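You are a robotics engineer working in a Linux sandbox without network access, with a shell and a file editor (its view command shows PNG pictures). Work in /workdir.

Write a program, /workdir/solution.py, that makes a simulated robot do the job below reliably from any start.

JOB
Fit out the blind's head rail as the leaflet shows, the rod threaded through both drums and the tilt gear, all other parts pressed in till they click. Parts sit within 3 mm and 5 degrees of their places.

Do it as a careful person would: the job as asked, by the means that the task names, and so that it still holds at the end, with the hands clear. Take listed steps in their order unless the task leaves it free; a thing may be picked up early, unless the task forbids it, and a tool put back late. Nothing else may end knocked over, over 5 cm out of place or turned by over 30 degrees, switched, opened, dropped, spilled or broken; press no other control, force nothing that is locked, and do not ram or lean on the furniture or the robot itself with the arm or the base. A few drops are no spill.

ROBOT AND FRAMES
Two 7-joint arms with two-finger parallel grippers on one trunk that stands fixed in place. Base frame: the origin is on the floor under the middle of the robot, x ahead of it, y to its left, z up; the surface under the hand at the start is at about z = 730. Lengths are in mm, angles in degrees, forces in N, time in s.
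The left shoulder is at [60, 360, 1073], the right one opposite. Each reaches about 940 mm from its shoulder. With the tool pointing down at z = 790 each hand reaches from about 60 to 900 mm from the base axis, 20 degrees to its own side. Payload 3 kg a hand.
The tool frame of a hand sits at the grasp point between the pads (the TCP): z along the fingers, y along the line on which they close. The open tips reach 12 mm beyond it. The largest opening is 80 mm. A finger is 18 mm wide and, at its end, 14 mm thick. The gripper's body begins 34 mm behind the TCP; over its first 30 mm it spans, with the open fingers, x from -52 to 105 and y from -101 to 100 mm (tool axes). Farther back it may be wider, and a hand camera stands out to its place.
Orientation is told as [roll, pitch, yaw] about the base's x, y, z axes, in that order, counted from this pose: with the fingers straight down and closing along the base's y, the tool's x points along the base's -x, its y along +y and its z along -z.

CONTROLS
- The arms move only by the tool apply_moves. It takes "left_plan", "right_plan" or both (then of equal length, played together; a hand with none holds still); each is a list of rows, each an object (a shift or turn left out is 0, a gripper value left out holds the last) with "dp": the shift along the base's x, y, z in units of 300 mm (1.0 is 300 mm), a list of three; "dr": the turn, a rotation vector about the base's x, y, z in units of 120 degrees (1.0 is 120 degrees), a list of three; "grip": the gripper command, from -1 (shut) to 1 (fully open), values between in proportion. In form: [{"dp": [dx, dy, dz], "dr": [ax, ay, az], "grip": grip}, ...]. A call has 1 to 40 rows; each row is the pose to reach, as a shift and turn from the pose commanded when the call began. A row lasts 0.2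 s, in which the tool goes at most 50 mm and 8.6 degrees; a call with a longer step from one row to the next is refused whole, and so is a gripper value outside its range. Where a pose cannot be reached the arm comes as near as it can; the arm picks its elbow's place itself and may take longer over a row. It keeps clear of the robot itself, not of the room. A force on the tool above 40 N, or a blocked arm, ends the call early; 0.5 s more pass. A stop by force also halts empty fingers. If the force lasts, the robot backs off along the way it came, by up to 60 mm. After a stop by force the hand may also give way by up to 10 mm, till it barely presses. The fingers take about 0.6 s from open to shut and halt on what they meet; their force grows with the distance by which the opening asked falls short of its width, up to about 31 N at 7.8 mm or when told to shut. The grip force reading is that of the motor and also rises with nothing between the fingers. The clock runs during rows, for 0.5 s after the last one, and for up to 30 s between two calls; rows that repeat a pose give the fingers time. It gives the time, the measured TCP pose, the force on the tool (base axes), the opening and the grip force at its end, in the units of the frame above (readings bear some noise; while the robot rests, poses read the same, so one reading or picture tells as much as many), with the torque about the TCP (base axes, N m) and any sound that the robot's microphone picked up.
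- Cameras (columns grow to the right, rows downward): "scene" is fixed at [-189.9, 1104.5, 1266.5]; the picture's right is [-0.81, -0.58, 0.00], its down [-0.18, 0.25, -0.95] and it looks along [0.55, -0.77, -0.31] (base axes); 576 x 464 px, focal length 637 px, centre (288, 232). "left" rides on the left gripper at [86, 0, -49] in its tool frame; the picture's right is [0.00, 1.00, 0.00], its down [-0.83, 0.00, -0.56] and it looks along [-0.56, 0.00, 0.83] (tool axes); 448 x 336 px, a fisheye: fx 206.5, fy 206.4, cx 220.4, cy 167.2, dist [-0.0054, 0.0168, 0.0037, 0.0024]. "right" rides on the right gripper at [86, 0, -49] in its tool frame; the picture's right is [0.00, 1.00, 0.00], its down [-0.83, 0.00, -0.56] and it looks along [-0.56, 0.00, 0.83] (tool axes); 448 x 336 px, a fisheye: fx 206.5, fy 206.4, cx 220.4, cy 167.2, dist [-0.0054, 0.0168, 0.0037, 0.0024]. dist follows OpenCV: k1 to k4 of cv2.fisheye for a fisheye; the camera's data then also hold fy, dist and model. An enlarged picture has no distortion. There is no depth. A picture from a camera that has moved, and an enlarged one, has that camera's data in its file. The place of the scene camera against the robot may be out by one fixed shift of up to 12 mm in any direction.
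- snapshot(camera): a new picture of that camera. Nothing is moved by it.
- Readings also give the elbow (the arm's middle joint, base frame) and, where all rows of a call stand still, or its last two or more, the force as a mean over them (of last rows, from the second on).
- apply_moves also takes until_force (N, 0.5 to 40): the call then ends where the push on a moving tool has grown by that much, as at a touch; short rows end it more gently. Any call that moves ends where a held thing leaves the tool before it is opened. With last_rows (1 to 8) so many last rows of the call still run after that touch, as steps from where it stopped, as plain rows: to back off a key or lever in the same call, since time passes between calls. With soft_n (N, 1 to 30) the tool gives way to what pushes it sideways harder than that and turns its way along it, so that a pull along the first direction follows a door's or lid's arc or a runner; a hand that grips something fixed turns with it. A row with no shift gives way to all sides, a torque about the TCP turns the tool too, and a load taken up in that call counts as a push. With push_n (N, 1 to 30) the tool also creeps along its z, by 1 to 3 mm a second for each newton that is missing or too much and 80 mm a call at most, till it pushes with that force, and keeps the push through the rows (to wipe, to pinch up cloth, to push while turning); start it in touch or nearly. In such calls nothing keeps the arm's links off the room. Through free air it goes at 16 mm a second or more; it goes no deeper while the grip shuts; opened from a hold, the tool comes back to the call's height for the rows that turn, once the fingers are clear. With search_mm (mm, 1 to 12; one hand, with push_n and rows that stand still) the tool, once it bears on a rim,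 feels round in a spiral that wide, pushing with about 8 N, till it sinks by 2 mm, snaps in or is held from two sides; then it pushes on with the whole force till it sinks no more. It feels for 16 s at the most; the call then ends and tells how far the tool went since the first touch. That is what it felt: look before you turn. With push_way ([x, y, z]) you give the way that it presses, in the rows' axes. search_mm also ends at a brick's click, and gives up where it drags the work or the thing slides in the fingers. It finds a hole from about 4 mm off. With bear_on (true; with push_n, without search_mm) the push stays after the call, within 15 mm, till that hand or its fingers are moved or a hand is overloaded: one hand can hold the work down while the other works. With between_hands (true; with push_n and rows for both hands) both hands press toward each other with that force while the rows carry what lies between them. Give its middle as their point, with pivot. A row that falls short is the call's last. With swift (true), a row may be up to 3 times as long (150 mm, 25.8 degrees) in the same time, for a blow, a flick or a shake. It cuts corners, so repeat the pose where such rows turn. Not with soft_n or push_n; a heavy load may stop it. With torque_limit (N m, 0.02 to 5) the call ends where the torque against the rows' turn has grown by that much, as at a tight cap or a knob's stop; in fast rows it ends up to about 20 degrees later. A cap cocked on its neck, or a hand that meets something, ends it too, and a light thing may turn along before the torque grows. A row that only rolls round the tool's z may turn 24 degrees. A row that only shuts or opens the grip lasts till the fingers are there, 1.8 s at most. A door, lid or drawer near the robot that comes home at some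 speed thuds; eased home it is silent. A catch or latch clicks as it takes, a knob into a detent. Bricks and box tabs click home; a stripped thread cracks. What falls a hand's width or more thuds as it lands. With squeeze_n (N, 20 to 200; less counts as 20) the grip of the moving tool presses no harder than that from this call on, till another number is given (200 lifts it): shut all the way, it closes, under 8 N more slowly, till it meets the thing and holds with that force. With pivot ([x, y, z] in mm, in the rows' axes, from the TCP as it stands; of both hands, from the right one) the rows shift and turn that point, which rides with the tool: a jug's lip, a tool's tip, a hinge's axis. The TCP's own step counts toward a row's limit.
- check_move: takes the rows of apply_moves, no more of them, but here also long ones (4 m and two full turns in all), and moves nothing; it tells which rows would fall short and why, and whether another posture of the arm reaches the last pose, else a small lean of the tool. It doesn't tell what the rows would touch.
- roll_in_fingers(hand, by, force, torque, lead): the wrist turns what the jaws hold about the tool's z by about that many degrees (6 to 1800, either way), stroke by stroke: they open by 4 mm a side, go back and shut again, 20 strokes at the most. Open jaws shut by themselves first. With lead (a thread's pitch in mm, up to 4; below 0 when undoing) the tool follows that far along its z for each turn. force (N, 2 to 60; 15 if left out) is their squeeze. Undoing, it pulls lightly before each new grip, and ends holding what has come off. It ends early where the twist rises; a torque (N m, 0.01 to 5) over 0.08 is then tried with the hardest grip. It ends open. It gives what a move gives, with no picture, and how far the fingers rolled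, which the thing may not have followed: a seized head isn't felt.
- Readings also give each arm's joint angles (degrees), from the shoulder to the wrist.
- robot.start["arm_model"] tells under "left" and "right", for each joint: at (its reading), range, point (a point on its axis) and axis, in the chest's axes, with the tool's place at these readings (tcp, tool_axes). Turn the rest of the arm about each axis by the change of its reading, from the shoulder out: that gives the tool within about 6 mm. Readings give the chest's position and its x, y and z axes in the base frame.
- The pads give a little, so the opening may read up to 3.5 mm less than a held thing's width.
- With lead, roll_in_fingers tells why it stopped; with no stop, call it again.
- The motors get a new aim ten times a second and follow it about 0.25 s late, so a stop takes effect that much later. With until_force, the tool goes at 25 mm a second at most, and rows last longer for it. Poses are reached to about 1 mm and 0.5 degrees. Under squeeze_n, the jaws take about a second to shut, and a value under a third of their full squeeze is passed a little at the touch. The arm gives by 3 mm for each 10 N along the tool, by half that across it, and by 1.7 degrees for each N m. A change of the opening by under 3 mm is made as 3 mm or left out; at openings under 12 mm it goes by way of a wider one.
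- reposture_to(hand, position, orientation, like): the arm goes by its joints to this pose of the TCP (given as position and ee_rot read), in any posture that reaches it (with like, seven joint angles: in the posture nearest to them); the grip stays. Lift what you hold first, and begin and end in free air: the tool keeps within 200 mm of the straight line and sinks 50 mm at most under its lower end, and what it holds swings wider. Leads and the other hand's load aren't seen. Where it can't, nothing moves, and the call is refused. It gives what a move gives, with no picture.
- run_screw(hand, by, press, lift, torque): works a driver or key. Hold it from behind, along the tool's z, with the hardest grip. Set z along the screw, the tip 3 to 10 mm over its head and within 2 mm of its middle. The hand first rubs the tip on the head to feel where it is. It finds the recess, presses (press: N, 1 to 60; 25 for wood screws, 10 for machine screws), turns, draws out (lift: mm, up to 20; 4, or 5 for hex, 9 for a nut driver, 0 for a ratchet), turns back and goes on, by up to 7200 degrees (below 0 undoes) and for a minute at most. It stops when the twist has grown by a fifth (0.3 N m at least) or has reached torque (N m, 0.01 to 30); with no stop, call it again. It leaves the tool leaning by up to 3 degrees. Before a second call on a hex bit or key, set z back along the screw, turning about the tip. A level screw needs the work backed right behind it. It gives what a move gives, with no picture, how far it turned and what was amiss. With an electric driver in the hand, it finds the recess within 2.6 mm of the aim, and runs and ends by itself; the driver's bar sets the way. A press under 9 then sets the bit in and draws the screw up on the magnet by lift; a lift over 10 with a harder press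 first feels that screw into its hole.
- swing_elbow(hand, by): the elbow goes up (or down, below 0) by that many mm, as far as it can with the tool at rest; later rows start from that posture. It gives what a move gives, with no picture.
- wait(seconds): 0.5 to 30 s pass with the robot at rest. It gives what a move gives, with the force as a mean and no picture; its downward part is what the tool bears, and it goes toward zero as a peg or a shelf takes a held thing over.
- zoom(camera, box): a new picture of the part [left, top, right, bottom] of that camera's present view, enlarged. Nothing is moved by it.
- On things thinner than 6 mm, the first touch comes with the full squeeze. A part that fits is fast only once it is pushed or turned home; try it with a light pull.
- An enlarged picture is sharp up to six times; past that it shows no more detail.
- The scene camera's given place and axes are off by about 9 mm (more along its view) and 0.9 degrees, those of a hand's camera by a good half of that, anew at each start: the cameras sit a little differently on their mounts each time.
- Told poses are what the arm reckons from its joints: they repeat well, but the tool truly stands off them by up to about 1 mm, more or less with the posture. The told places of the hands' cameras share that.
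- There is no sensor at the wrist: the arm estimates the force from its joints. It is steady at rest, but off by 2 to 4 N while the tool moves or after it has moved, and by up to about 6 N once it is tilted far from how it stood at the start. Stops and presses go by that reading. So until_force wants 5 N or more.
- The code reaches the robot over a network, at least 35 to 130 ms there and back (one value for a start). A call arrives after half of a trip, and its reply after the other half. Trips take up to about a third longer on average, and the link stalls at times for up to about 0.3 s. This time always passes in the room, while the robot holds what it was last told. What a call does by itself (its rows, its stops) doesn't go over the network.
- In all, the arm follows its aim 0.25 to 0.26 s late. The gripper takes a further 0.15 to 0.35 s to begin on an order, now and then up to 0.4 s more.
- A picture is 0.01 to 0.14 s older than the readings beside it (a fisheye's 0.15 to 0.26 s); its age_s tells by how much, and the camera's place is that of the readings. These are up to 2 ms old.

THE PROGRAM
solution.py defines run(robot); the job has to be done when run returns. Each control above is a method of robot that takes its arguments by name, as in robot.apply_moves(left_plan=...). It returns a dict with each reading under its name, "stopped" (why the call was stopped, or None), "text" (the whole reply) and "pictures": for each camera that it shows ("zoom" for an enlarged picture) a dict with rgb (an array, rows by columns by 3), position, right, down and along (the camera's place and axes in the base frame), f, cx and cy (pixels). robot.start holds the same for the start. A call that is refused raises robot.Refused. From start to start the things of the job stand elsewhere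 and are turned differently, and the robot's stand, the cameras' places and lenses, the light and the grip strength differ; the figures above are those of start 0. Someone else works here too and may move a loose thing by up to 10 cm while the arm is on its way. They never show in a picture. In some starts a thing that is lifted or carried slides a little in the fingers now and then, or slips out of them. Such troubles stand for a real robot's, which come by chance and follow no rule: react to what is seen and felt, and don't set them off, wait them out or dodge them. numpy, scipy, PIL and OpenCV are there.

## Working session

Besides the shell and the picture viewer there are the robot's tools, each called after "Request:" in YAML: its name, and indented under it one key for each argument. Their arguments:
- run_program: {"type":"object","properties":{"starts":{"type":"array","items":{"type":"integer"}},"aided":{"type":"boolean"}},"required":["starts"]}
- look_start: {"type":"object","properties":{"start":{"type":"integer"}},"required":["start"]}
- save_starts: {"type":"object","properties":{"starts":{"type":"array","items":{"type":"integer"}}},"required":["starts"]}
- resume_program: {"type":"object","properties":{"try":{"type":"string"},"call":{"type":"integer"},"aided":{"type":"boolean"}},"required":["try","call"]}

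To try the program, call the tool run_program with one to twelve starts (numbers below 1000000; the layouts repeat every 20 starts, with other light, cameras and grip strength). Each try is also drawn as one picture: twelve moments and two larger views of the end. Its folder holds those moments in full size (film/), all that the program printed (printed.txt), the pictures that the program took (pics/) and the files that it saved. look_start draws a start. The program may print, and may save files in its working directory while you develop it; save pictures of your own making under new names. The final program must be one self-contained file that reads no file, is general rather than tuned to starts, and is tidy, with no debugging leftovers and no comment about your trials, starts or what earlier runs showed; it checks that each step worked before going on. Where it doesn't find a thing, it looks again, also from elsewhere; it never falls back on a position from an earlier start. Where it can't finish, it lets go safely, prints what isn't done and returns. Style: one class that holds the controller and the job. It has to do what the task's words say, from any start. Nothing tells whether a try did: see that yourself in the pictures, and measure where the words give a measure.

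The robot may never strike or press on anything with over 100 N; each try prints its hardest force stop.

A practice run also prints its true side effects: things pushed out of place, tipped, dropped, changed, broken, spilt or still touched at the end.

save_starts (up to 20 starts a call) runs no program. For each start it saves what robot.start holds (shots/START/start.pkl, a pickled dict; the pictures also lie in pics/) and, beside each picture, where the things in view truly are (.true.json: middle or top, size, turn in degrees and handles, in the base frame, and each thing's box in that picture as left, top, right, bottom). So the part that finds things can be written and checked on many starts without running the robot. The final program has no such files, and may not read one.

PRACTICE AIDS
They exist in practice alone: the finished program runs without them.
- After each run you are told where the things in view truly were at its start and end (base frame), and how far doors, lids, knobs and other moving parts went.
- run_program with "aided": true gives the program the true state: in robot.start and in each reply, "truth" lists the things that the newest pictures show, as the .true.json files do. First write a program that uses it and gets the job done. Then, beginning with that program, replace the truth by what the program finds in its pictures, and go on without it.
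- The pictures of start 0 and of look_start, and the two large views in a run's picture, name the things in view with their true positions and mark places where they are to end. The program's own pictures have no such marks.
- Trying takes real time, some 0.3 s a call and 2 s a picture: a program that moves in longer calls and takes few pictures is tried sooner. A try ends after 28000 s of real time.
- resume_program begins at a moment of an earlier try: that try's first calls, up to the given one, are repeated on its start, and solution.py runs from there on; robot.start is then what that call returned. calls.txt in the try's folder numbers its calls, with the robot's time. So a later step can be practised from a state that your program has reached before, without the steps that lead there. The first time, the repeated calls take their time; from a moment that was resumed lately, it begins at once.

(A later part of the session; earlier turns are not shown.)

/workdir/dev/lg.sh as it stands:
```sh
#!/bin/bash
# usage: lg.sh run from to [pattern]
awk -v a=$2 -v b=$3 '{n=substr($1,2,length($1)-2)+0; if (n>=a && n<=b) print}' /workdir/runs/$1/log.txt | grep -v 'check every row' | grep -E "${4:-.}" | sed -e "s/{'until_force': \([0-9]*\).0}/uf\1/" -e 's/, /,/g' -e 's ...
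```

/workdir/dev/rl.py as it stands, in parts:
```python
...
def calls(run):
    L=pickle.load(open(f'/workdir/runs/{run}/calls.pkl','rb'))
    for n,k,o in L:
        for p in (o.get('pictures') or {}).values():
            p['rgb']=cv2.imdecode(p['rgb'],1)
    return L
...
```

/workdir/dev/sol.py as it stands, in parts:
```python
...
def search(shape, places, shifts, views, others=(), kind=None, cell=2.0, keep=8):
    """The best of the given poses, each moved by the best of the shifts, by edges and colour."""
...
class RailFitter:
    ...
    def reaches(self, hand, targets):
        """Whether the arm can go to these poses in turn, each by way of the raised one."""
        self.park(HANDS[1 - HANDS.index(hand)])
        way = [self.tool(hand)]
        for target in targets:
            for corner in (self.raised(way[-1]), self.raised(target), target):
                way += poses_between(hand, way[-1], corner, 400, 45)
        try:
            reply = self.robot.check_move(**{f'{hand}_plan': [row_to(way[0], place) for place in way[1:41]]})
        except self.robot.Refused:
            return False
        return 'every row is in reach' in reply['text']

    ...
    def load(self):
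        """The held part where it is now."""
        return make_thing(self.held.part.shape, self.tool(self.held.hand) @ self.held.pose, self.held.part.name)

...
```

Request:
run_program:
  starts: [23,24,25,26,28,29,30,31]

```text
start 23: the program ran to its end; ended at 557 s after 276 calls; force stops 0; side effects: none; picture: runs/017_start23/film.png
truly, at the start (base frame, mm): tape drum middle [498.0, -118.0, 766.0], turned -90.0 degrees; tape drum middle [498.0, -203.0, 766.0], turned -90.0 degrees; tilt rod middle [591.0, 17.0, 769.0], turned -90.0 degrees; cord lock middle [425.0, -189.0, 756.0], turned 62.0 degrees; end plug middle [580.0, 357.0, 773.0], turned -90.0 degrees; drum cradle middle [603.0, 433.0, 764.0], turned 49.0 degrees; end plug middle [580.0, -323.0, 773.0], turned -90.0 degrees; drum cradle middle [522.0, 153.0, 769.0], turned -56.0 degrees; tilt gear middle [683.0, 269.0, 755.0], turned -110.0 degrees; centre brace middle [498.0, 37.0, 773.0], turned -90.0 degrees; head rail middle [390.0, 147.0, 768.0], turned -90.0 degrees; leaflet middle [841.0, -2.0, 863.0], turned -100.0 degrees; teal work board middle [470.0, 17.0, 751.0], turned -90.0 degrees
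truly, at the end (base frame, mm): tape drum middle [390.0, 244.0, 773.0], turned -90.0 degrees; tape drum middle [390.0, 54.0, 773.0], turned -90.0 degrees; tilt rod middle [390.0, 148.0, 773.0], turned -90.0 degrees; cord lock middle [390.0, -27.0, 759.0], turned 90.0 degrees; end plug middle [390.0, 367.0, 776.0], turned -90.0 degrees; drum cradle middle [390.0, 243.0, 773.0], turned 90.0 degrees; end plug middle [390.0, -71.0, 776.0], turned -90.0 degrees; drum cradle middle [390.0, 53.0, 773.0], turned -90.0 degrees; tilt gear middle [390.0, 328.0, 776.0], turned -90.0 degrees; centre brace middle [390.0, 148.0, 776.0], turned -90.0 degrees; teal work board middle [470.0, 17.0, 751.0], turned -90.0 degrees
end plug: it sits in its place, but no click was heard
Stopped: the right hand was stopped: stopped in row 10 (right hand): the arm was blocked; the commanded pose is now the measured one
The head rail is fitted out.

start 24: the program ran to its end; ended at 201 s after 94 calls; force stops 0; side effects: none; picture: runs/017_start24/film.png
truly, at the start (base frame, mm): tape drum middle [498.0, -218.0, 766.0], turned -90.0 degrees; tape drum middle [498.0, -303.0, 766.0], turned -90.0 degrees; tilt rod middle [591.0, -83.0, 769.0], turned -90.0 degrees; cord lock middle [398.0, -295.0, 756.0], turned 122.0 degrees; end plug middle [580.0, 257.0, 773.0], turned -90.0 degrees; drum cradle middle [485.0, 46.0, 769.0], turned 55.0 degrees; end plug middle [580.0, -423.0, 773.0], turned -90.0 degrees; drum cradle middle [490.0, 209.0, 769.0], turned 66.0 degrees; tilt gear middle [677.0, -55.0, 747.0], turned -138.0 degrees; centre brace middle [498.0, -63.0, 773.0], turned -90.0 degrees; head rail middle [390.0, 47.0, 768.0], turned -90.0 degrees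; teal work board middle [470.0, -83.0, 751.0], turned -90.0 degrees; leaflet middle [827.0, -12.0, 863.0], turned -72.0 degrees
truly, at the end (base frame, mm): tape drum middle [498.0, -218.0, 766.0], turned -90.0 degrees; tape drum middle [498.0, -303.0, 766.0], turned -90.0 degrees; tilt rod middle [591.0, -83.0, 769.0], turned -90.0 degrees; cord lock middle [390.0, -128.0, 759.0], turned 90.0 degrees; end plug middle [580.0, 257.0, 773.0], turned -90.0 degrees; drum cradle middle [485.0, 46.0, 769.0], turned 55.0 degrees; end plug middle [580.0, -423.0, 773.0], turned -90.0 degrees; drum cradle middle [490.0, 209.0, 769.0], turned 66.0 degrees; tilt gear middle [389.0, -274.0, 773.0], turned 30.0 degrees; centre brace middle [498.0, -63.0, 773.0], turned -90.0 degrees; teal work board middle [470.0, -83.0, 751.0], turned -90.0 degrees; head rail middle [390.0, 47.0, 768.0], turned -90.0 degrees
tilt gear: the right hand was stopped: out of reach
tilt gear: the right hand was stopped: out of reach
tilt gear: the right hand was stopped: out of reach
tilt gear: the right hand was stopped: out of reach
tilt gear: the right hand was stopped: out of reach
tilt gear: the right hand was stopped: out of reach
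tilt gear: the right hand was stopped: out of reach
Stopped: the tilt gear could not be fitted
Not done: tilt gear, end plug, drum cradle, drum cradle, tape drum, tape drum, tilt rod, centre brace, end plug

start 25: the program ran to its end; ended at 441 s after 265 calls; force stops 0; side effects: none; picture: runs/017_start25/film.png
truly, at the start (base frame, mm): tape drum middle [448.0, -118.0, 766.0], turned -90.0 degrees; tape drum middle [448.0, -203.0, 766.0], turned -90.0 degrees; tilt rod middle [541.0, 17.0, 769.0], turned -90.0 degrees; cord lock middle [365.0, -236.0, 756.0], turned 9.0 degrees; end plug middle [530.0, 357.0, 773.0], turned -90.0 degrees; drum cradle middle [414.0, 96.0, 769.0], turned 30.0 degrees; end plug middle [530.0, -323.0, 773.0], turned -90.0 degrees; drum cradle middle [455.0, -26.0, 769.0], turned -144.0 degrees; tilt gear middle [611.0, 375.0, 755.0], turned -97.0 degrees; centre brace middle [448.0, 37.0, 773.0], turned -90.0 degrees; leaflet middle [708.0, 20.0, 863.0], turned -93.0 degrees; teal work board middle [420.0, 17.0, 751.0], turned -90.0 degrees; head rail middle [340.0, 147.0, 768.0], turned -90.0 degrees
truly, at the end (base frame, mm): tape drum middle [339.0, 244.0, 773.0], turned -91.0 degrees; tape drum middle [340.0, 54.0, 773.0], turned -90.0 degrees; tilt rod middle [340.0, 147.0, 773.0], turned -90.0 degrees; cord lock middle [340.0, -27.0, 759.0], turned -90.0 degrees; end plug middle [340.0, 368.0, 776.0], turned 89.0 degrees; drum cradle middle [340.0, 243.0, 773.0], turned 89.0 degrees; end plug middle [340.0, -71.0, 776.0], turned -90.0 degrees; drum cradle middle [340.0, 53.0, 773.0], turned -90.0 degrees; tilt gear middle [340.0, 328.0, 776.0], turned -90.0 degrees; centre brace middle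 [340.0, 148.0, 776.0], turned -90.0 degrees
The head rail is fitted out.

start 26: the program ran to its end; ended at 833 s after 225 calls; force stops 0; side effects: none; picture: runs/017_start26/film.png
truly, at the start (base frame, mm): tape drum middle [448.0, -168.0, 766.0], turned -90.0 degrees; tape drum middle [448.0, -253.0, 766.0], turned -90.0 degrees; tilt rod middle [541.0, -33.0, 769.0], turned -90.0 degrees; cord lock middle [412.0, -77.0, 756.0], turned 111.0 degrees; end plug middle [530.0, 307.0, 773.0], turned -90.0 degrees; drum cradle middle [575.0, 391.0, 760.0], turned -180.0 degrees; end plug middle [530.0, -373.0, 773.0], turned -90.0 degrees; drum cradle middle [455.0, 99.0, 769.0], turned -109.0 degrees; tilt gear middle [625.0, 269.0, 755.0], turned 146.0 degrees; centre brace middle [448.0, -13.0, 773.0], turned -90.0 degrees; leaflet middle [754.0, -120.0, 863.0], turned -93.0 degrees; head rail middle [340.0, 97.0, 768.0], turned -90.0 degrees; teal work board middle [420.0, -33.0, 751.0], turned -90.0 degrees
truly, at the end (base frame, mm): tape drum middle [448.0, -168.0, 766.0], turned -90.0 degrees; tape drum middle [448.0, -253.0, 766.0], turned -90.0 degrees; tilt rod middle [541.0, -33.0, 769.0], turned -90.0 degrees; cord lock middle [370.0, -63.0, 768.0], turned 67.0 degrees; end plug middle [526.0, 299.0, 793.0], turned -106.0 degrees; drum cradle middle [575.0, 392.0, 760.0], turned -180.0 degrees; end plug middle [530.0, -373.0, 773.0], turned -90.0 degrees; drum cradle middle [499.0, 93.0, 769.0], turned -112.0 degrees; tilt gear middle [510.0, 263.0, 778.0], turned -114.0 degrees; centre brace middle [494.0, -20.0, 773.0], turned -95.0 degrees
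end plug: it does not go into the rail
end plug: it is no longer where it was found
end plug: it is no longer where it was found
end plug: it is no longer where it was found
end plug: the fingers did not get hold of it
end plug: it is no longer where it was found
end plug: it is no longer where it was found
Stopped: the end plug could not be fitted
Not done: end plug, drum cradle, drum cradle, tape drum, tape drum, tilt rod, centre brace, end plug

start 28: the program ran to its end; ended at 443 s after 263 calls; force stops 0; side effects: none; picture: runs/017_start28/film.png
truly, at the start (base frame, mm): tape drum middle [498.0, -218.0, 766.0], turned -90.0 degrees; tape drum middle [498.0, -303.0, 766.0], turned -90.0 degrees; tilt rod middle [591.0, -83.0, 769.0], turned -90.0 degrees; cord lock middle [428.0, -279.0, 756.0], turned 86.0 degrees; end plug middle [580.0, 257.0, 773.0], turned -90.0 degrees; drum cradle middle [473.0, 199.0, 769.0], turned 75.0 degrees; end plug middle [580.0, -423.0, 773.0], turned -90.0 degrees; drum cradle middle [514.0, 43.0, 769.0], turned -16.0 degrees; tilt gear middle [652.0, 237.0, 755.0], turned 172.0 degrees; centre brace middle [498.0, -63.0, 773.0], turned -90.0 degrees; teal work board middle [470.0, -83.0, 751.0], turned -90.0 degrees; head rail middle [390.0, 47.0, 768.0], turned -90.0 degrees; leaflet middle [781.0, -116.0, 863.0], turned -82.0 degrees
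truly, at the end (base frame, mm): tape drum middle [390.0, 143.0, 773.0], turned -90.0 degrees; tape drum middle [391.0, -46.0, 773.0], turned -90.0 degrees; tilt rod middle [391.0, 49.0, 773.0], turned -90.0 degrees; cord lock middle [391.0, -127.0, 759.0], turned 90.0 degrees; end plug middle [390.0, 267.0, 776.0], turned -90.0 degrees; drum cradle middle [391.0, 143.0, 773.0], turned 90.0 degrees; end plug middle [391.0, -171.0, 776.0], turned -90.0 degrees; drum cradle middle [391.0, -47.0, 773.0], turned -90.0 degrees; tilt gear middle [390.0, 228.0, 776.0], turned -90.0 degrees; centre brace middle [391.0, 48.0, 776.0], turned -90.0 degrees
The head rail is fitted out.

start 29: the program ran to its end; ended at 557 s after 310 calls; force stops 0; side effects: none; picture: runs/017_start29/film.png
truly, at the start (base frame, mm): tape drum middle [448.0, -168.0, 766.0], turned -90.0 degrees; tape drum middle [448.0, -253.0, 766.0], turned -90.0 degrees; tilt rod middle [541.0, -33.0, 769.0], turned -90.0 degrees; cord lock middle [441.0, -380.0, 756.0], turned 107.0 degrees; end plug middle [530.0, 307.0, 773.0], turned -90.0 degrees; drum cradle middle [521.0, 403.0, 758.0], turned -63.0 degrees; end plug middle [530.0, -373.0, 773.0], turned -90.0 degrees; drum cradle middle [433.0, 178.0, 769.0], turned -131.0 degrees; tilt gear middle [607.0, 237.0, 755.0], turned -70.0 degrees; centre brace middle [448.0, -13.0, 773.0], turned -90.0 degrees; leaflet middle [764.0, -18.0, 863.0], turned -93.0 degrees; teal work board middle [420.0, -33.0, 751.0], turned -90.0 degrees; head rail middle [340.0, 97.0, 768.0], turned -90.0 degrees
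truly, at the end (base frame, mm): tape drum middle [448.0, -168.0, 766.0], turned -90.0 degrees; tape drum middle [448.0, -253.0, 766.0], turned -90.0 degrees; tilt rod middle [541.0, -33.0, 769.0], turned -90.0 degrees; cord lock middle [341.0, -70.0, 760.0], turned 90.0 degrees; end plug middle [522.0, 325.0, 773.0], turned -86.0 degrees; drum cradle middle [521.0, 403.0, 758.0], turned -63.0 degrees; end plug middle [530.0, -373.0, 773.0], turned -90.0 degrees; drum cradle middle [433.0, 178.0, 769.0], turned -131.0 degrees; tilt gear middle [339.0, 285.0, 786.0], turned -89.0 degrees; centre brace middle [448.0, -13.0, 773.0], turned -90.0 degrees
end plug: it does not go into the rail
end plug: it does not go into the rail
end plug: it does not go into the rail
end plug: it does not go into the rail
end plug: it does not go into the rail
end plug: it does not go into the rail
end plug: it does not go into the rail
Stopped: the end plug could not be fitted
Not done: end plug, drum cradle, drum cradle, tape drum, tape drum, tilt rod, centre brace, end plug

start 30: the program ran to its end; ended at 320 s after 138 calls; force stops 0; side effects: none; picture: runs/017_start30/film.png
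truly, at the start (base frame, mm): tape drum middle [598.0, -218.0, 766.0], turned -90.0 degrees; tape drum middle [598.0, -303.0, 766.0], turned -90.0 degrees; tilt rod middle [691.0, -83.0, 769.0], turned -90.0 degrees; cord lock middle [584.0, -113.0, 756.0], turned 12.0 degrees; end plug middle [680.0, 257.0, 773.0], turned -90.0 degrees; drum cradle middle [756.0, 325.0, 759.0], turned -10.0 degrees; end plug middle [680.0, -423.0, 773.0], turned -90.0 degrees; drum cradle middle [622.0, 178.0, 769.0], turned 49.0 degrees; tilt gear middle [757.0, 136.0, 755.0], turned -171.0 degrees; centre brace middle [598.0, -63.0, 773.0], turned -90.0 degrees; head rail middle [490.0, 47.0, 768.0], turned -90.0 degrees; teal work board middle [570.0, -83.0, 751.0], turned -90.0 degrees
truly, at the end (base frame, mm): tape drum middle [598.0, -218.0, 766.0], turned -90.0 degrees; tape drum middle [598.0, -303.0, 766.0], turned -90.0 degrees; tilt rod middle [691.0, -83.0, 769.0], turned -90.0 degrees; cord lock middle [490.0, -128.0, 759.0], turned -90.0 degrees; end plug middle [490.0, 266.0, 776.0], turned -90.0 degrees; drum cradle middle [756.0, 325.0, 759.0], turned -10.0 degrees; end plug middle [680.0, -423.0, 773.0], turned -90.0 degrees; drum cradle middle [622.0, 178.0, 769.0], turned 49.0 degrees; tilt gear middle [490.0, 227.0, 776.0], turned -90.0 degrees; centre brace middle [598.0, -63.0, 773.0], turned -90.0 degrees
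tilt gear: it is no longer where it was found
drum cradle: the left hand was stopped: out of reach
drum cradle: the left hand was stopped: out of reach
drum cradle: the left hand was stopped: out of reach
drum cradle: the left hand was stopped: out of reach
drum cradle: the left hand was stopped: out of reach
drum cradle: the left hand was stopped: out of reach
drum cradle: the left hand was stopped: out of reach
Stopped: the drum cradle could not be fitted
Not done: drum cradle, drum cradle, tape drum, tape drum, tilt rod, centre brace, end plug

start 31: the program ran to its end; ended at 194 s after 95 calls; force stops 0; side effects: none; picture: runs/017_start31/film.png
truly, at the start (base frame, mm): tape drum middle [498.0, -68.0, 766.0], turned -90.0 degrees; tape drum middle [498.0, -153.0, 766.0], turned -90.0 degrees; tilt rod middle [591.0, 67.0, 769.0], turned -90.0 degrees; cord lock middle [504.0, 27.0, 756.0], turned -84.0 degrees; end plug middle [580.0, 407.0, 773.0], turned -90.0 degrees; drum cradle middle [491.0, 422.0, 769.0], turned 8.0 degrees; end plug middle [580.0, -273.0, 773.0], turned -90.0 degrees; drum cradle middle [489.0, 200.0, 769.0], turned 50.0 degrees; tilt gear middle [672.0, 381.0, 755.0], turned 37.0 degrees; centre brace middle [498.0, 87.0, 773.0], turned -90.0 degrees; teal work board middle [470.0, 67.0, 751.0], turned -90.0 degrees; leaflet middle [804.0, 1.0, 863.0], turned -94.0 degrees; head rail middle [390.0, 197.0, 768.0], turned -90.0 degrees
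truly, at the end (base frame, mm): tape drum middle [498.0, -68.0, 766.0], turned -90.0 degrees; tape drum middle [498.0, -153.0, 766.0], turned -90.0 degrees; tilt rod middle [591.0, 67.0, 769.0], turned -90.0 degrees; cord lock middle [390.0, 22.0, 759.0], turned -90.0 degrees; end plug middle [580.0, 407.0, 773.0], turned -90.0 degrees; drum cradle middle [491.0, 422.0, 769.0], turned 8.0 degrees; end plug middle [580.0, -273.0, 773.0], turned -90.0 degrees; drum cradle middle [489.0, 200.0, 769.0], turned 50.0 degrees; tilt gear middle [672.0, 381.0, 755.0], turned 37.0 degrees; centre brace middle [498.0, 87.0, 773.0], turned -90.0 degrees; head rail middle [390.0, 197.0, 768.0], turned -90.0 degrees
cord lock: the fingers did not get hold of it
tilt gear: the right hand was stopped: stopped in row 10 (right hand): the arm was blocked (forearm on something outside); the commanded pose is now the measured one
tilt gear: the right hand was stopped: stopped in row 2 (right hand): the arm was blocked (forearm on something outside); the commanded pose is now the measured one
tilt gear: the right hand was stopped: stopped in row 2 (right hand): the arm was blocked (forearm on something outside); the commanded pose is now the measured one
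tilt gear: the right hand was stopped: stopped in row 3 (right hand): the arm was blocked; the commanded pose is now the measured one
tilt gear: the right hand was stopped: stopped in row 3 (right hand): the arm was blocked (forearm on something outside); the commanded pose is now the measured one
tilt gear: the right hand was stopped: stopped in row 4 (right hand): the arm was blocked; the commanded pose is now the measured one
tilt gear: the right hand was stopped: stopped in row 2 (right hand): the arm was blocked; the commanded pose is now the measured one
Stopped: the tilt gear could not be fitted
Not done: tilt gear, end plug, drum cradle, drum cradle, tape drum, tape drum, tilt rod, centre brace, end plug
```

```bash
cd /workdir; python3 dev/sm.py 017 | cut -c1-420; echo; W=190 bash dev/lg.sh 017_start24 40 80 't[0-9]|PRINT|STEP|choose|check|repost' | head -50
```

```text
017_start23  |23 lo* |66 ge* |82 pl* |97 cr* |113 cr* |130 dr |147 dr |164 ro 203.8 209.3 210.5 |215 br* |232 pl MOVE PUSH PUSH heard@274 !274: end plug: it sits in its place, but no click was heard !275: Stopped: the right hand was stopped: stopped in row 10 (rig real 815 sim 556.9
017_start24  |23 lo* |60 ge g71 MOVE MOVE oor@87 oor@87 !87: tilt gear: the right hand was stopped: out of reach oor@88 oor@88 !88: tilt gear: the right hand was stopped: out of reach oor@89 oor@89 !89: tilt gear: the right hand was stopped: out of reach oor@90 oor@90 !90: tilt gear: the right hand was stopped: out of reach oor@91 oor@91 !91: tilt gear: the right hand was stopped: out of reach oor@92 oor@92 !92: tilt
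017_start25  |23 lo* |60 ge* |77 pl* |93 cr* |109 cr* |125 dru |145 dr |162 ro 202.2 208.5 208.8 |216 br* |233 pl* real 645 sim 441.2
017_start26  |23 lo* |60 ge* |77 plu oor@91 oor@97 oor@103 !103: end plug: it does not go into the rail g107u !114: end plug: it is no longer where it was found !133: end plug: it is no longer where it was found !136: end plug: it is no longer where it was found g173 !175: end plug: the fingers did not get hold of it !207: end plug: it is no longer where it was found !224: end plug: it is no longer where it was found
017_start28  |23 lo* |60 ge* |77 pl* |93 cr* |109 cr* |126 dr |143 dr |159 ro 204.7 208.9 210.0 |216 br* |232 pl* real 661 sim 442.6
017_start29  |23 lo* |63 ge* |80 plu oor@94 oor@100 oor@106 !106: end plug: it does not go into the railu oor@127 oor@133 oor@139 !139: end plug: it does not go into the railu oor@160 g160 oor@166 g166 oor@172 g172 !172: end plug: it does not go into the railu g193 oor@199 g199 oor@205 g205 !205: end plug: it does not go into the railu oor@226 g226 oor@232 g232 g238 !238: end plug: it does not go into the railu oor@2
017_start30  |23 lo* |69 ge !73: tilt gear: it is no longer where it was found* |97 pl* |113 cr oor@115 oor@115 !115: drum cradle: the left hand was stopped: out of reach oor@117 oor@117 !117: drum cradle: the left hand was stopped: out of reach oor@119 oor@119 !119: drum cradle: the left hand was stopped: out of reach oor@121 oor@121 !121: drum cradle: the left hand was stopped: out of reach oor@123 oor@123 !123: dr
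017_start31  |23 lo MOVE !66: cord lock: the fingers did not get hold of it* |88 ge !89: tilt gear: the right hand was stopped: stopped in row 10 (r !90: tilt gear: the right hand was stopped: stopped in row 2 (ri !91: tilt gear: the right hand was stopped: stopped in row 2 (ri !92: tilt gear: the right hand was stopped: stopped in row 3 (ri !93: tilt gear: the right hand was stopped: stopped in row 3 (ri !94: tilt g

[44] t98.3 L n9 p[400.0,510.3,1049.5] r[-0.2,0.4,-0.1] F[-0.6,0.9,-1.4] o80.1 
[45] choose -> {hand=right grip={pose=<[0.0,0.0,22.0] [0.0,180.0,0.0]> width=30.00 cost=0.00} opening=44.00} 0.1s
[46] t100.6 R n8 p[398.3,-294.8,829.7] r[-0.1,0.2,32.2] F[-0.7,0.9,-0.4] o43.9 
[48] t104.4 R n5 p[398.3,-295.9,770.3] r[0.1,-0.2,32.1] F[-0.7,-0.1,1.5] o43.9 uf12 
[49] t106.3 R n2 p[398.1,-295.9,770.3] r[0.2,-0.1,32.1] F[-0.1,0.8,1.1] o28.9 
[50] t107.5 R n3 p[398.3,-295.7,839.5] r[0.2,-0.2,32.1] F[-0.9,1.0,-0.8] o28.9 
[51] t109.7 R n8 p[389.7,-128.3,840.4] r[-0.2,0.0,0.0] F[-0.5,-0.4,0.0] o28.9 
[53] t111.1 R n2 p[390.3,-127.4,826.9] r[0.1,-0.2,0.0] F[-0.1,1.1,0.0] o28.9 
[54] t112.1 R n2 p[390.4,-127.3,827.0] r[0.1,-0.2,0.0] F[0.1,1.0,-0.1] o28.9 
[55] t113.0 R n2 p[389.8,-128.3,827.6] r[-0.2,0.0,-0.3] F[-0.5,0.9,-0.4] o28.9 
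[56] t115.9 R n3 p[389.3,-127.6,777.1] r[-0.2,0.0,-0.3] F[-0.4,-0.5,-0.1] o28.9 uf12 
[57] t119.6 R n20 p[389.3,-127.4,773.4] r[-0.1,-0.2,-0.3] F[-0.1,0.2,0.2] o28.9 uf29 ['heard: snap'] stopped in row 16 (right hand): force changed by as much as was asked; the commanded pose
[58] t121.0 R n2 p[389.3,-127.4,773.4] r[-0.1,-0.2,-0.2] F[-0.3,0.0,-0.3] o36.9 
[59] t122.8 R n6 p[388.6,-127.6,829.2] r[-0.1,-0.2,-0.3] F[-1.1,-1.0,-0.5] o36.9 
[60] STEP gear 180
[60] choose -> None 0.0s
[60] choose -> None 0.7s
[61] choose -> {hand=right grip={pose=<[0.0,3.0,25.0] [61.9,61.9,-73.7]> width=50.00 cost=0.01} opening=64.00} 9.0s
[62] t138.2 R n14 p[669.5,-53.9,832.3] r[0.1,-10.0,-6.6] F[-0.1,0.2,-0.2] o63.7 
[64] t143.1 R n5 p[676.8,-55.0,749.7] r[0.0,-9.9,-7.1] F[-1.9,0.6,-0.6] o63.7 uf12 
[65] t145.0 R n2 p[676.8,-55.0,749.8] r[0.0,-9.9,-7.1] F[-1.8,0.7,-0.6] o49.9 
[66] t146.1 R n3 p[676.7,-55.1,838.0] r[0.0,-9.9,-7.2] F[-0.6,1.0,-1.0] o49.9 
[67] t151.3 R n22 p[389.6,-272.7,838.1] r[0.1,-10.2,90.2] F[0.0,0.9,-0.6] o49.9 
[69] t152.5 R n2 p[389.6,-272.4,838.0] r[-0.1,-9.6,90.2] F[-0.1,1.0,-0.3] o49.9 
[70] t156.0 R n3 p[389.6,-273.5,771.9] r[0.0,-9.6,89.8] F[0.4,-0.1,-0.2] o49.9 uf12 
[71] t157.3 R n4 p[390.4,-274.1,767.9] r[-0.1,-9.6,89.8] F[0.7,0.8,0.6] o49.9 uf12 stopped in row 4 (right hand): force changed by as much as was asked; the commanded pose now lies on the ro
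[72] t158.7 R n2 p[390.4,-274.1,767.9] r[-0.1,-9.6,89.8] F[0.5,0.7,0.8] o59.8 
[73] t160.5 R n6 p[389.9,-283.3,830.7] r[0.0,-9.7,89.8] F[-0.9,0.0,0.0] o59.8 
[73] choose -> None 0.0s
[74] choose -> {hand=right grip={pose=<[0.0,15.0,22.0] [104.1,104.1,-37.9]> width=50.00 cost=0.42} opening=64.00} 2.5s
[75] t168.1 R n15 p[389.6,-234.2,833.3] r[-0.2,50.0,89.7] F[-1.5,0.7,-2.3] o64.0 
[77] t172.3 R n5 p[389.5,-276.5,780.1] r[-0.2,50.0,90.2] F[-0.8,0.4,-1.4] o64.0 uf12 
[78] t174.2 R n2 p[389.6,-276.4,780.2] r[-0.2,50.0,90.2] F[-0.7,0.3,-1.6] o49.9 
[79] t175.4 R n3 p[389.4,-276.5,849.2] r[0.2,50.1,90.6] F[-2.3,1.0,-1.9] o49.9 
[80] t181.6 R n25 p[377.2,-280.4,855.3] r[-0.3,-40.0,30.4] F[2.1,2.1,2.1] o49.9 
```

```bash
cd /workdir && W=230 bash dev/lg.sh 017_start24 81 89 't[0-9]|PRINT|STEP|choose|check|repost'; python3 - <<'EOF'
import pickle
L=pickle.load(open('/workdir/runs/017_start24/calls.pkl','rb'))
for i in (60,67,73,75,80,85,86,87,88):
    n,kw,o=L[i]; print(i,n,o.get('right_joint angles'),o.get('right_elbow'))
print(L[87][2]['text'][:900])
for r in L[87][1]['right_plan']: print([round(x*300) for x in r['dp']],[round(x*120) for x in r['dr']])
print([ (j['range']) for j in L[0][2]['arm_model']['right']['joints']] if 'joints' in L[0][2]['arm_model']['right'] else L[0][2]['arm_model']['right'])
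EOF
```

```text
[82] t183.2 R n2 p[375.6,-281.1,856.5] r[-0.3,-40.0,29.9] F[2.7,2.5,1.8] o49.9 
[83] t187.3 R n3 p[376.0,-281.5,773.3] r[0.2,-39.9,30.0] F[1.2,2.8,0.8] o49.9 uf12 
[84] t188.7 R n4 p[375.8,-281.3,770.5] r[-0.4,-40.3,30.3] F[2.9,1.8,10.4] o49.9 uf12 
[85] t190.7 R n2 p[375.7,-281.3,770.6] r[-0.5,-40.2,30.4] F[1.0,2.3,1.9] o59.8 
[86] t193.1 R n7 p[345.0,-298.4,854.1] r[-0.3,-40.3,30.1] F[0.7,0.8,1.6] o59.8 
[87] t195.9 R n12 p[372.6,-256.4,974.8] r[5.0,-14.7,10.7] F[0.6,-0.8,-0.1] o59.8 ['right hand out of reach,approached as far as the arm can: row 8 (row 8: joint 5,6 at its end (1 is at the shoulder); short by 11.0 mm and 3.0 degre
[87] PRINT tilt gear: the right hand was stopped: out of reach
[88] t196.7 R n5 p[372.4,-256.3,975.0] r[5.1,-14.7,10.7] F[0.9,-0.5,0.5] o59.8 ['right hand out of reach,approached as far as the arm can: row 1 (row 1: joint 5,6 at its end (1 is at the shoulder); short by 20.0 mm and 5.0 degrees
[88] PRINT tilt gear: the right hand was stopped: out of reach
[89] t197.5 R n5 p[372.7,-255.3,975.1] r[5.1,-14.7,10.1] F[0.0,-0.3,0.4] o59.8 ['right hand out of reach,approached as far as the arm can: row 1 (row 1: joint 5,6 at its end (1 is at the shoulder); short by 20.0 mm and 5.0 degrees
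[89] PRINT tilt gear: the right hand was stopped: out of reach
60 zoom None None
67 apply_moves [-47.8, -4.4, 67.3, 164.7, 45.8, 19.3, -114.5] [120.9, -314.1, 1391.1]
73 apply_moves [-58.8, -1.9, 76.2, 165.2, 42.6, 16.4, -113.4] [133.0, -326.0, 1389.0]
75 apply_moves [-64.1, -49.3, 111.5, 146.1, 11.6, 52.0, -60.0] [16.1, -92.9, 1256.1]
80 apply_moves [-49.4, -33.6, 81.6, 172.6, 139.4, 39.4, -123.6] [15.1, -182.0, 1342.9]
85 apply_moves [-83.4, -38.8, 118.1, 167.3, 156.5, 52.3, -135.0] [106.0, -125.0, 1294.9]
86 apply_moves [-1.1, -13.6, 16.3, 173.6, 147.5, 23.8, -159.1] [62.9, -337.1, 1399.0]
87 apply_moves [66.4, -15.8, -42.9, 144.3, 163.2, -32.9, -155.2] [99.9, -408.0, 1394.1]
88 apply_moves [66.4, -15.9, -43.0, 144.3, 163.4, -32.8, -155.4] [99.9, -409.2, 1393.0]
t: 195.9
left_position: [400.0, 510.1, 1049.6]
left_ee_rot: [-0.1, 0.4, -0.1]
left_wrist_force: [1.0, 1.0, -2.5]
left_wrist_torque: [0.02, 0.16, 0.1]
left_opening: 80.1
left_grip_force: 0.0
left_joint angles: [-9.6, -30.6, -13.6, 151.2, -8.0, 59.3, -17.3]
left_elbow: [-34.0, 364.0, 1386.1]
right_position: [372.6, -256.4, 974.8]
right_ee_rot: [5.0, -14.7, 10.7]
right_wrist_force: [0.6, -0.8, -0.1]
right_wrist_torque: [-0.01, 0.06, 0.01]
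right_opening: 59.8
right_grip_force: 0.0
right_joint angles: [66.4, -15.8, -42.9, 144.3, 163.2, -32.9, -155.2]
right_elbow: [99.9, -408.0, 1394.1]
right hand out of reach, approached as far as the arm can: row 8 (row 8: joint 5, 6 at its end (1 is at the shoulder); short by 11.0 mm and 3.0 degrees)
right joints allow a turn about the tool's z of: [270.0, -50.0]
chest position: [0.4, -0.1, 1073.0]
chest axes: [[1.0, 0.0001, -0.0002], [-0.0001, 1.0, 0.0], [
[0, 0, 2] [0, 0, 0]
[0, 0, 2] [0, 0, 0]
[5, 8, 24] [0, 5, -3]
[10, 15, 45] [-1, 10, -5]
[15, 23, 67] [-2, 14, -8]
[20, 30, 88] [-3, 19, -11]
[25, 38, 110] [-4, 23, -15]
[30, 46, 131] [-5, 28, -18]
[35, 53, 153] [-7, 32, -21]
[40, 61, 174] [-8, 36, -25]
[45, 68, 196] [-10, 39, -29]
[45, 68, 196] [-10, 39, -29]
{'at': [-2.38, -6.64, 0.7, 136.74, 0.11, 49.88, -1.8], 'range': [[-164.0, 164.0], [-99.0, 99.0], [-164.0, 164.0], [6.0, 174.0], [-164.0, 164.0], [-33.0, 179.0], [-209.0, 119.0]], 'point': [[60.0, -360.0, 0.0], [60.0, -360.0, 0.0], [23.5, -358.5, 313.9], [105.4, -360.9, 323.4], [452.1, -371.4, 139.1], [452.1, -371.4, 139.1], [540.1, -374.1, 32.2]], 'axis': [[0.0, 0.0, 1.0], [0.0416, 0.9991, 0.0], [-0.1155, 0.0048, 0.9933], [0.0295, 0.9996, -0.0014], [0.7645, -0.0235, -0.6442], [0.0307, 0.9995, 0.0], [0.0003, 0.0, -1.0]], 'slides': [False, False, False, False, False, False, False], 'tcp': [540.1, -374.1, -67.8], 'tool_axes': [[-1.0, -0.0007, -0.0003], [-0.0007, 1.0, 0.0], [0.0003, 0.0, -1.0]]}
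```

```bash
cd /workdir && W=200 bash dev/lg.sh 017_start26 77 108 't[0-9]|PRINT|STEP|choose|check|repost|hand'; python3 - <<'EOF'
import pickle
L=pickle.load(open('/workdir/runs/017_start26/calls.pkl','rb'))
for i in range(76,98):
    n,kw,o=L[i]
    if n in('apply_moves','reposture_to'): print(i,n,o.get('left_joint angles'),o.get('left_elbow'))
print(L[91][2]['text'][:700])
EOF
```

```text
[77] STEP plug 219
[78] t151.1 L n6 p[390.8,230.3,1049.8] r[-0.2,0.2,0.2] F[-0.7,1.1,0.6] o40.8 
[79] reposture left [21.1,-33.5,0.6,154.1,0.1,59.4,21.4] None
[80] choose -> {hand=left grip={pose=<[0.0,0.0,51.5] [127.3,127.3,0.0]> width=50.00 cost=0.50} opening=64.00} 0.9s
[81] t160.5 L n13 p[530.0,305.5,853.2] r[-0.2,0.2,-89.9] F[0.6,0.6,-0.5] o63.8 
[83] t164.3 L n5 p[529.3,305.8,800.0] r[0.0,-0.3,-90.0] F[-0.1,2.0,0.5] o63.8 uf12 
[84] t166.2 L n2 p[529.3,305.8,800.0] r[0.0,-0.3,-90.0] F[-0.2,2.2,0.4] o49.4 
[85] t167.3 L n3 p[530.0,306.0,869.6] r[0.0,-0.3,-90.0] F[-0.5,1.4,0.3] o49.4 
[86] t170.2 L n6 p[340.0,314.8,869.3] r[-0.1,0.3,-90.0] F[1.3,1.4,0.5] o49.4 
[87] in hand plug moved by <[0.3,0.1,-0.9] [-0.7,0.0,0.2]>
[88] t172.0 L n2 p[339.0,314.1,857.6] r[0.3,0.6,-90.0] F[-0.8,0.9,0.5] o49.4 
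[89] t173.0 L n2 p[339.9,315.7,857.7] r[-0.2,0.4,-90.0] F[-0.3,1.1,0.5] o49.4 
[90] t173.9 L n2 p[340.2,314.7,856.7] r[0.1,1.0,-90.5] F[-1.0,1.3,0.9] o49.4 
[91] t176.2 L n3 p[339.3,314.3,814.2] r[0.0,0.5,-90.1] F[-2.1,1.1,5.2] o49.4 uf12 ["left hand out of reach,approached as far as the arm can: row 2 (row 2: the arm would meet the robot's body; short by
[92] t177.8 L n5 p[339.7,315.1,870.7] r[0.1,0.5,-90.1] F[-0.8,0.2,-2.4] o49.4 
[93] in hand plug moved by <[1.2,1.6,-0.1] [-0.2,0.0,0.0]>
[94] t179.1 L n2 p[338.5,313.4,856.9] r[-0.1,1.4,-89.9] F[0.7,3.1,-2.3] o49.4 
[95] t180.1 L n2 p[338.6,313.2,857.4] r[0.2,0.7,-90.0] F[0.4,1.2,-2.9] o49.4 
[96] t181.0 L n2 p[338.6,313.2,857.3] r[0.2,0.7,-90.0] F[0.3,1.1,-2.9] o49.4 
[97] t183.3 L n3 p[338.6,312.4,815.9] r[-0.2,0.7,-90.4] F[-1.4,4.1,4.7] o49.4 uf12 ["left hand out of reach,approached as far as the arm can: row 2 (row 2: the arm would meet the robot's body; short b
[98] t184.9 L n5 p[338.6,313.3,868.5] r[0.0,1.0,-90.0] F[0.1,1.4,1.2] o49.4 
[99] in hand plug moved by <[0.2,-0.5,0.3] [-0.3,0.0,0.0]>
[100] t186.2 L n2 p[338.3,313.9,856.7] r[0.1,1.2,-90.4] F[0.4,1.1,1.0] o49.4 
[101] t187.2 L n2 p[338.0,313.5,857.5] r[0.2,1.2,-90.3] F[0.4,1.3,0.2] o49.4 
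[102] t188.2 L n2 p[337.9,313.5,857.5] r[0.2,1.2,-89.8] F[-0.3,1.8,0.5] o49.4 
[103] t190.5 L n3 p[338.5,313.0,813.8] r[-0.2,0.7,-89.9] F[-0.5,-2.0,5.6] o49.4 uf12 ["left hand out of reach,approached as far as the arm can: row 2 (row 2: the arm would meet the robot's body; short
[103] PRINT end plug: it does not go into the rail
[104] t191.5 L n2 p[338.5,313.0,813.8] r[-0.2,0.8,-89.9] F[-0.5,-0.7,5.8] o49.4 
[105] t194.0 L n9 p[528.8,305.9,870.0] r[-0.1,1.5,-91.4] F[-5.0,3.7,-0.3] o50.4 
[106] t195.0 L n2 p[528.9,302.8,869.7] r[0.1,1.2,-90.4] F[-3.0,5.1,-1.0] o50.4 
[107] t197.8 L n3 p[527.9,304.1,822.3] r[0.0,1.0,-89.9] F[-0.2,1.5,-1.6] o50.4 uf12 stopped in row 2 (left hand): force changed by as much as was asked; the commanded pose now lies on the row's 
[108] t199.0 L n2 p[528.2,303.1,822.2] r[0.1,1.0,-89.4] F[0.2,1.4,1.6] o60.5 
76 apply_moves [132.3, 46.1, -93.5, 168.5, 75.8, 48.0, -32.3] [-29.9, 139.1, 1296.0]
78 apply_moves [138.1, 59.8, -125.4, 150.2, 46.0, 79.4, -17.4] [-80.3, 144.0, 1273.1]
79 reposture_to [21.1, -33.5, 0.6, 154.1, 0.1, 59.4, 21.4] [-39.0, 397.1, 1381.9]
81 apply_moves [22.7, 11.4, -15.2, 142.6, 6.3, 26.8, -87.7] [198.0, 325.9, 1366.9]
83 apply_moves [19.4, 19.8, -10.9, 141.6, 12.1, 19.3, -92.3] [238.0, 313.9, 1343.0]
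84 apply_moves [19.4, 19.8, -10.9, 141.6, 12.1, 19.2, -92.3] [238.0, 313.9, 1343.0]
85 apply_moves [21.7, 8.7, -14.6, 142.8, 5.1, 28.8, -87.2] [185.0, 332.8, 1373.2]
86 apply_moves [51.7, -28.9, -58.0, 173.6, -49.6, 33.0, -48.2] [44.0, 493.0, 1371.1]
88 apply_moves [52.9, -24.5, -59.3, 173.8, -50.5, 28.3, -47.3] [60.9, 477.2, 1377.9]
89 apply_moves [53.3, -24.6, -60.0, 173.5, -49.7, 28.8, -48.3] [61.0, 478.1, 1377.0]
90 apply_moves [53.4, -23.9, -59.5, 173.5, -50.3, 28.3, -47.6] [64.0, 474.0, 1379.0]
91 apply_moves [73.0, -5.5, -75.3, 173.8, -37.6, 9.6, -55.1] [132.9, 393.0, 1390.0]
92 apply_moves [52.3, -30.0, -58.9, 173.5, -51.1, 34.0, -47.3] [41.9, 498.9, 1368.0]
94 apply_moves [54.5, -24.7, -60.3, 173.4, -51.5, 29.5, -45.8] [63.2, 479.0, 1376.9]
95 apply_moves [54.3, -25.1, -60.7, 173.6, -51.5, 29.1, -46.3] [62.0, 480.9, 1375.9]
96 apply_moves [54.3, -25.1, -60.7, 173.6, -51.6, 29.1, -46.3] [62.0, 480.9, 1375.9]
97 apply_moves [72.4, -6.8, -75.0, 173.4, -40.7, 11.1, -52.8] [131.0, 399.9, 1388.9]
t: 176.2
left_position: [339.3, 314.3, 814.2]
left_ee_rot: [0.0, 0.5, -90.1]
left_wrist_force: [-2.1, 1.1, 5.2]
left_wrist_torque: [-0.11, -0.03, 0.07]
left_opening: 49.4
left_grip_force: 29.8
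left_joint angles: [73.0, -5.5, -75.3, 173.8, -37.6, 9.6, -55.1]
left_elbow: [132.9, 393.0, 1390.0]
left hand out of reach, approached as far as the arm can: row 2 (row 2: the arm would meet the robot's body; short by 6.0 mm and 0.0 degrees)
right_position: [400.1, -483.9, 1050.0]
right_ee_rot: [0.0, 0.1, 0.1]
right_wrist_force: [1.2, 1.8, 0.7]
right_wrist_torque: [-0.04, 0.22, -0.04]
right_opening: 37.2
right_grip_force: 0.0
right_joint angles: [2.8, -34.3, -21.8, 152.7, -13.9, 60.4, -8.6]
right_elbow
```

```bash
cd /workdir && cat > dev/jl.py <<'EOF'
"""usage: jl.py run from to -> moves with joints"""
import pickle,sys,re
L=pickle.load(open(f'/workdir/runs/{sys.argv[1]}/calls.pkl','rb'))
for i in range(int(sys.argv[2]),min(int(sys.argv[3])+1,len(L))):
    n,kw,o=L[i]
    if 'refused' in o: print(i,n,'REFUSED',o['refused'][:150]); continue
    if n=='check_move': print(i,'check',list(kw)[0][0].upper(),o['text'][:170].replace('\n','|'))
    if n in('apply_moves','reposture_to','swing_elbow'):
        for h in ('left','right'):
            if h+'_plan' in kw or kw.get('hand')==h:
                f=lambda v:','.join(str(round(x)) for x in v)
                m=re.search(r'out of reach.*?\((.*)',o['text'])
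                print(i,n[0],h[0].upper(),'p',f(o[h+'_position']),'r',f(o[h+'_ee_rot']),'j',f(o[h+'_joint angles']),'e',f(o[h+'_elbow']),(m.group(1)[:110] if m else ''),(o['stopped'] or '')[:90].replace('force changed by as much as was asked','uf').split(';')[0])
EOF
echo 25; python3 dev/jl.py 017_start25 77 92; echo 30; python3 dev/jl.py 017_start30 112 117; grep -E '^\[11[345]\] choose' runs/017_start30/log.txt; echo 31; python3 dev/jl.py 017_start31 50 90; echo 23;  python3 dev/jl.py 017_start23 232 276
```

```text
25
78 check L every row is in reach
79 a L p 529,356,854 r 0,0,-90 j 0,10,0,144,-1,26,-89 e 197,359,1369  
81 a L p 529,358,800 r 0,0,-89 j 0,19,0,142,0,19,-89 e 241,360,1345  
82 a L p 529,358,800 r 0,0,-89 j 0,19,0,142,0,19,-89 e 241,360,1345  
83 a L p 529,358,870 r 0,0,-89 j -1,8,1,143,0,29,-89 e 185,360,1375  
84 a L p 340,366,869 r 0,0,90 j -46,-32,62,174,54,36,54 e 18,211,1361  
86 a L p 340,366,858 r 0,2,90 j -48,-27,62,174,56,32,51 e 40,230,1372  
87 a L p 340,365,857 r 0,2,90 j -48,-27,62,174,56,32,51 e 41,230,1372  
88 a L p 340,365,857 r 0,2,90 j -48,-27,63,173,55,32,51 e 42,230,1372  
89 a L p 340,366,809 r 0,2,90 j -75,-3,84,174,40,8,60 e 136,328,1389  
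90 a L p 340,366,802 r 0,2,90 j -109,-4,121,172,50,8,52 e 149,320,1385  stopped in row 9 (left hand): the force on the tool changed by as much as was asked
91 a L p 340,366,802 r 0,2,90 j -109,-4,120,172,50,8,53 e 149,320,1385  
92 a L p 340,368,857 r 0,2,90 j -59,-42,78,171,71,46,41 e 29,150,1321  
30
112 a L p 488,266,858 r 0,0,-90 j -5,6,17,150,-4,24,-74 e 174,346,1379  
114 check L every row is in reach
115 a L p 774,286,854 r 28,-21,68 j 18,77,-18,27,-6,102,83 e 378,285,1067 row 29: the arm is stretched; short by 3.0 mm and 1.0 degrees) 
116 check L every row is in reach
117 a L p 774,286,855 r 28,-21,69 j 18,77,-19,27,-6,102,84 e 378,285,1069 row 3: the arm is stretched; short by 3.0 mm and 1.0 degrees) 
[114] choose -> {hand=left grip={pose=<[-14.0, 0.0, 36.0] [0.0, 156.0, 0.0]> width=46.00 cost=1.05} opening=60.00} 0.4s
31
50 a L p 504,26,764 r 0,5,-84 j 25,34,11,121,-21,30,-31 e 275,240,1287  
51 a L p 504,26,835 r 0,5,-84 j 23,25,14,123,-17,37,-34 e 243,261,1325  
52 a L p 388,-123,835 r 0,5,-90 j 37,30,20,116,-19,41,-21 e 223,203,1309  
54 a L p 390,-122,834 r 0,0,-90 j 35,29,20,119,-18,35,-22 e 224,210,1312  
55 a L p 388,-122,767 r 0,0,-90 j 38,38,17,117,-22,28,-19 e 248,185,1276  
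56 a L p 388,-123,765 r 0,0,-90 j 38,38,17,117,-22,28,-19 e 248,185,1274  
57 a L p 388,-122,765 r 0,0,-90 j 38,38,17,117,-22,28,-19 e 248,185,1275  
58 a L p 388,-122,826 r 0,0,-90 j 35,30,21,119,-18,34,-22 e 227,208,1309  
59 a L p 400,510,1050 r 0,0,0 j -15,-30,-9,151,-5,59,-20 e -30,350,1387  
60 check R every row is in reach
61 a R p 390,-162,835 r 0,-30,90 j 56,5,-26,156,84,28,-139 e 147,-298,1382  
63 a R p 387,-137,768 r 0,-30,90 j 55,21,-22,149,103,32,-153 e 189,-227,1342  
64 a R p 387,-137,768 r 0,-30,90 j 55,20,-22,149,103,32,-153 e 189,-227,1342  
65 a R p 387,-137,768 r 0,-30,90 j 55,20,-22,149,103,32,-153 e 189,-227,1342  
66 a R p 387,-164,835 r 0,-30,90 j 54,4,-25,157,84,28,-139 e 146,-301,1382  
67 a L p 544,336,1057 r 0,20,0 j -4,2,6,115,1,82,3 e 154,357,1386  
67 a R p 543,-64,1057 r 0,20,0 j 55,17,-30,99,17,86,21 e 186,-253,1355  
72 a L p 400,510,1050 r 0,0,0 j -14,-30,-9,152,-5,59,-19 e -30,350,1387  
73 check R every row is in reach
74 a R p 405,-214,830 r 0,0,-1 j 54,4,-30,160,6,16,20 e 148,-308,1383  
76 a R p 406,-214,770 r 0,0,-2 j 44,18,-13,156,35,7,-2 e 199,-253,1349  
77 a R p 406,-214,770 r 0,0,-2 j 44,18,-13,156,35,7,-2 e 199,-253,1349  
78 a R p 405,-215,840 r 0,0,-2 j 60,2,-36,161,4,17,21 e 140,-319,1387  
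79 a R p 389,23,841 r 0,0,0 j 74,18,-23,136,15,28,39 e 139,-205,1349  
81 a R p 391,22,827 r 0,0,0 j 73,20,-22,136,16,26,37 e 143,-196,1343  
82 a R p 390,22,828 r 0,0,0 j 72,20,-21,136,17,26,37 e 143,-197,1344  
83 a R p 390,22,828 r 0,0,0 j 73,20,-22,136,16,26,38 e 142,-197,1344  
84 a R p 390,22,778 r 0,0,0 j 69,28,-16,134,21,21,34 e 160,-167,1317  
85 a R p 390,22,773 r 0,0,0 j 68,28,-16,134,22,20,34 e 163,-165,1314  stopped in row 17 (right hand): the force on the tool changed by as much as was asked
86 a R p 390,22,773 r 0,0,0 j 68,28,-16,134,22,20,33 e 163,-165,1314  
87 a R p 390,22,830 r 0,0,0 j 72,20,-21,136,15,26,38 e 144,-199,1345  
89 a R p 392,-211,952 r 0,0,1 j 50,-23,-28,160,-16,42,35 e 54,-429,1392  stopped in row 10 (right hand): the arm was blocked (forearm on something outside)
90 a R p 394,-227,961 r -1,0,1 j 44,-25,-24,160,-15,44,32 e 37,-428,1392  stopped in row 2 (right hand): the arm was blocked (forearm on something outside)
23
233 a L p 400,510,1050 r 0,0,0 j -23,-30,-1,152,0,58,-24 e -22,328,1388  
234 check R every row is in reach
235 a R p 548,-324,835 r 0,-30,0 j 11,20,-5,154,4,-23,2 e 243,-332,1342  
237 a R p 577,-323,777 r 0,-30,0 j 9,33,-4,145,3,-28,4 e 300,-326,1292  
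238 a R p 577,-323,777 r 0,-30,0 j 9,33,-4,145,3,-28,4 e 300,-326,1292  
239 a R p 577,-323,846 r 0,-30,0 j 12,20,-6,149,5,-19,2 e 243,-331,1342  
240 a R p 390,-171,845 r -1,60,59 j 85,41,-46,120,3,86,-31 e 142,-117,1275  
242 a R p 392,-170,846 r 0,60,60 j 85,41,-46,120,3,87,-31 e 143,-116,1274  
243 a R p 391,-170,780 r 0,60,60 j 80,49,-41,117,8,82,-31 e 160,-92,1232  
244 a R p 391,-170,776 r 0,60,60 j 80,50,-41,117,8,81,-31 e 160,-91,1229  
245 a R p 391,-170,776 r 0,60,60 j 80,50,-41,117,8,81,-31 e 160,-92,1230  
246 a R p 415,-129,840 r 0,60,60 j 81,46,-43,109,5,92,-31 e 158,-103,1249  
247 check R every row is in reach
248 a R p 390,-173,850 r 0,0,60 j 90,0,-61,160,-1,20,-29 e 132,-321,1389  
250 a R p 389,-174,794 r 0,0,60 j 73,16,-35,156,40,14,-60 e 148,-229,1359  
251 a R p 389,-173,794 r 0,0,60 j 73,16,-35,156,40,14,-60 e 148,-229,1359  
252 a R p 388,-174,866 r 0,0,60 j 88,-7,-62,160,-14,24,-21 e 132,-361,1391  
253 a R p 389,-72,864 r 0,0,0 j 99,9,-55,149,15,26,30 e 112,-257,1378  
255 a R p 388,-73,851 r 0,0,0 j 96,11,-51,149,21,26,26 e 112,-241,1372  
256 a R p 389,-73,852 r 0,0,0 j 96,11,-51,149,21,26,26 e 112,-241,1373  
257 a R p 388,-72,851 r 0,0,0 j 96,11,-51,149,21,25,27 e 112,-241,1373  
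258 a R p 388,-72,803 r 0,0,0 j 85,21,-37,147,37,20,15 e 125,-192,1346  
259 a R p 388,-72,797 r 0,0,0 j 85,22,-36,146,39,20,13 e 125,-186,1342  stopped in row 16 (right hand): the force on the tool changed by as much as was asked
260 a R p 389,-72,797 r 0,0,0 j 84,22,-36,146,39,21,13 e 126,-187,1342  
261 a R p 389,-72,852 r 0,0,0 j 95,11,-51,149,21,26,26 e 113,-242,1373  
263 a R p 390,-72,830 r 0,0,90 j 74,12,-30,149,17,21,-61 e 137,-239,1366  
264 a R p 389,-72,816 r 0,0,90 j 72,15,-27,148,21,20,-64 e 143,-226,1359  
265 a R p 390,-72,813 r 0,0,90 j 74,16,-28,148,23,20,-65 e 142,-221,1357  stopped in row 15 (right hand): the force on the tool changed by as much as was asked
266 a R p 388,-72,813 r 0,0,90 j 74,16,-28,148,23,19,-65 e 141,-222,1357  
267 a R p 389,-73,868 r 0,0,90 j 78,5,-36,150,7,27,-54 e 127,-278,1382  
269 a R p 389,-72,830 r 0,0,90 j 75,13,-31,149,18,21,-62 e 136,-237,1366  
270 a R p 389,-72,816 r 0,0,90 j 73,15,-28,148,22,20,-64 e 142,-225,1359  
271 a R p 389,-72,813 r 0,0,90 j 72,16,-27,148,22,19,-65 e 143,-222,1357  stopped in row 16 (right hand): the force on the tool changed by as much as was asked
272 a R p 389,-72,813 r 0,0,90 j 72,16,-27,148,22,19,-65 e 143,-222,1357  
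273 a R p 389,-73,868 r 0,0,90 j 77,5,-35,150,7,26,-54 e 127,-278,1382  
275 a R p 395,-304,984 r 0,0,32 j 43,-36,-36,162,-26,52,-3 e -5,-485,1367  stopped in row 10 (right hand): the arm was blocked
276 a R p 394,-306,984 r 0,0,31 j 42,-36,-36,162,-26,52,-2 e -7,-485,1367  stopped in row 2 (right hand): the arm was blocked (forearm on something outside)
```

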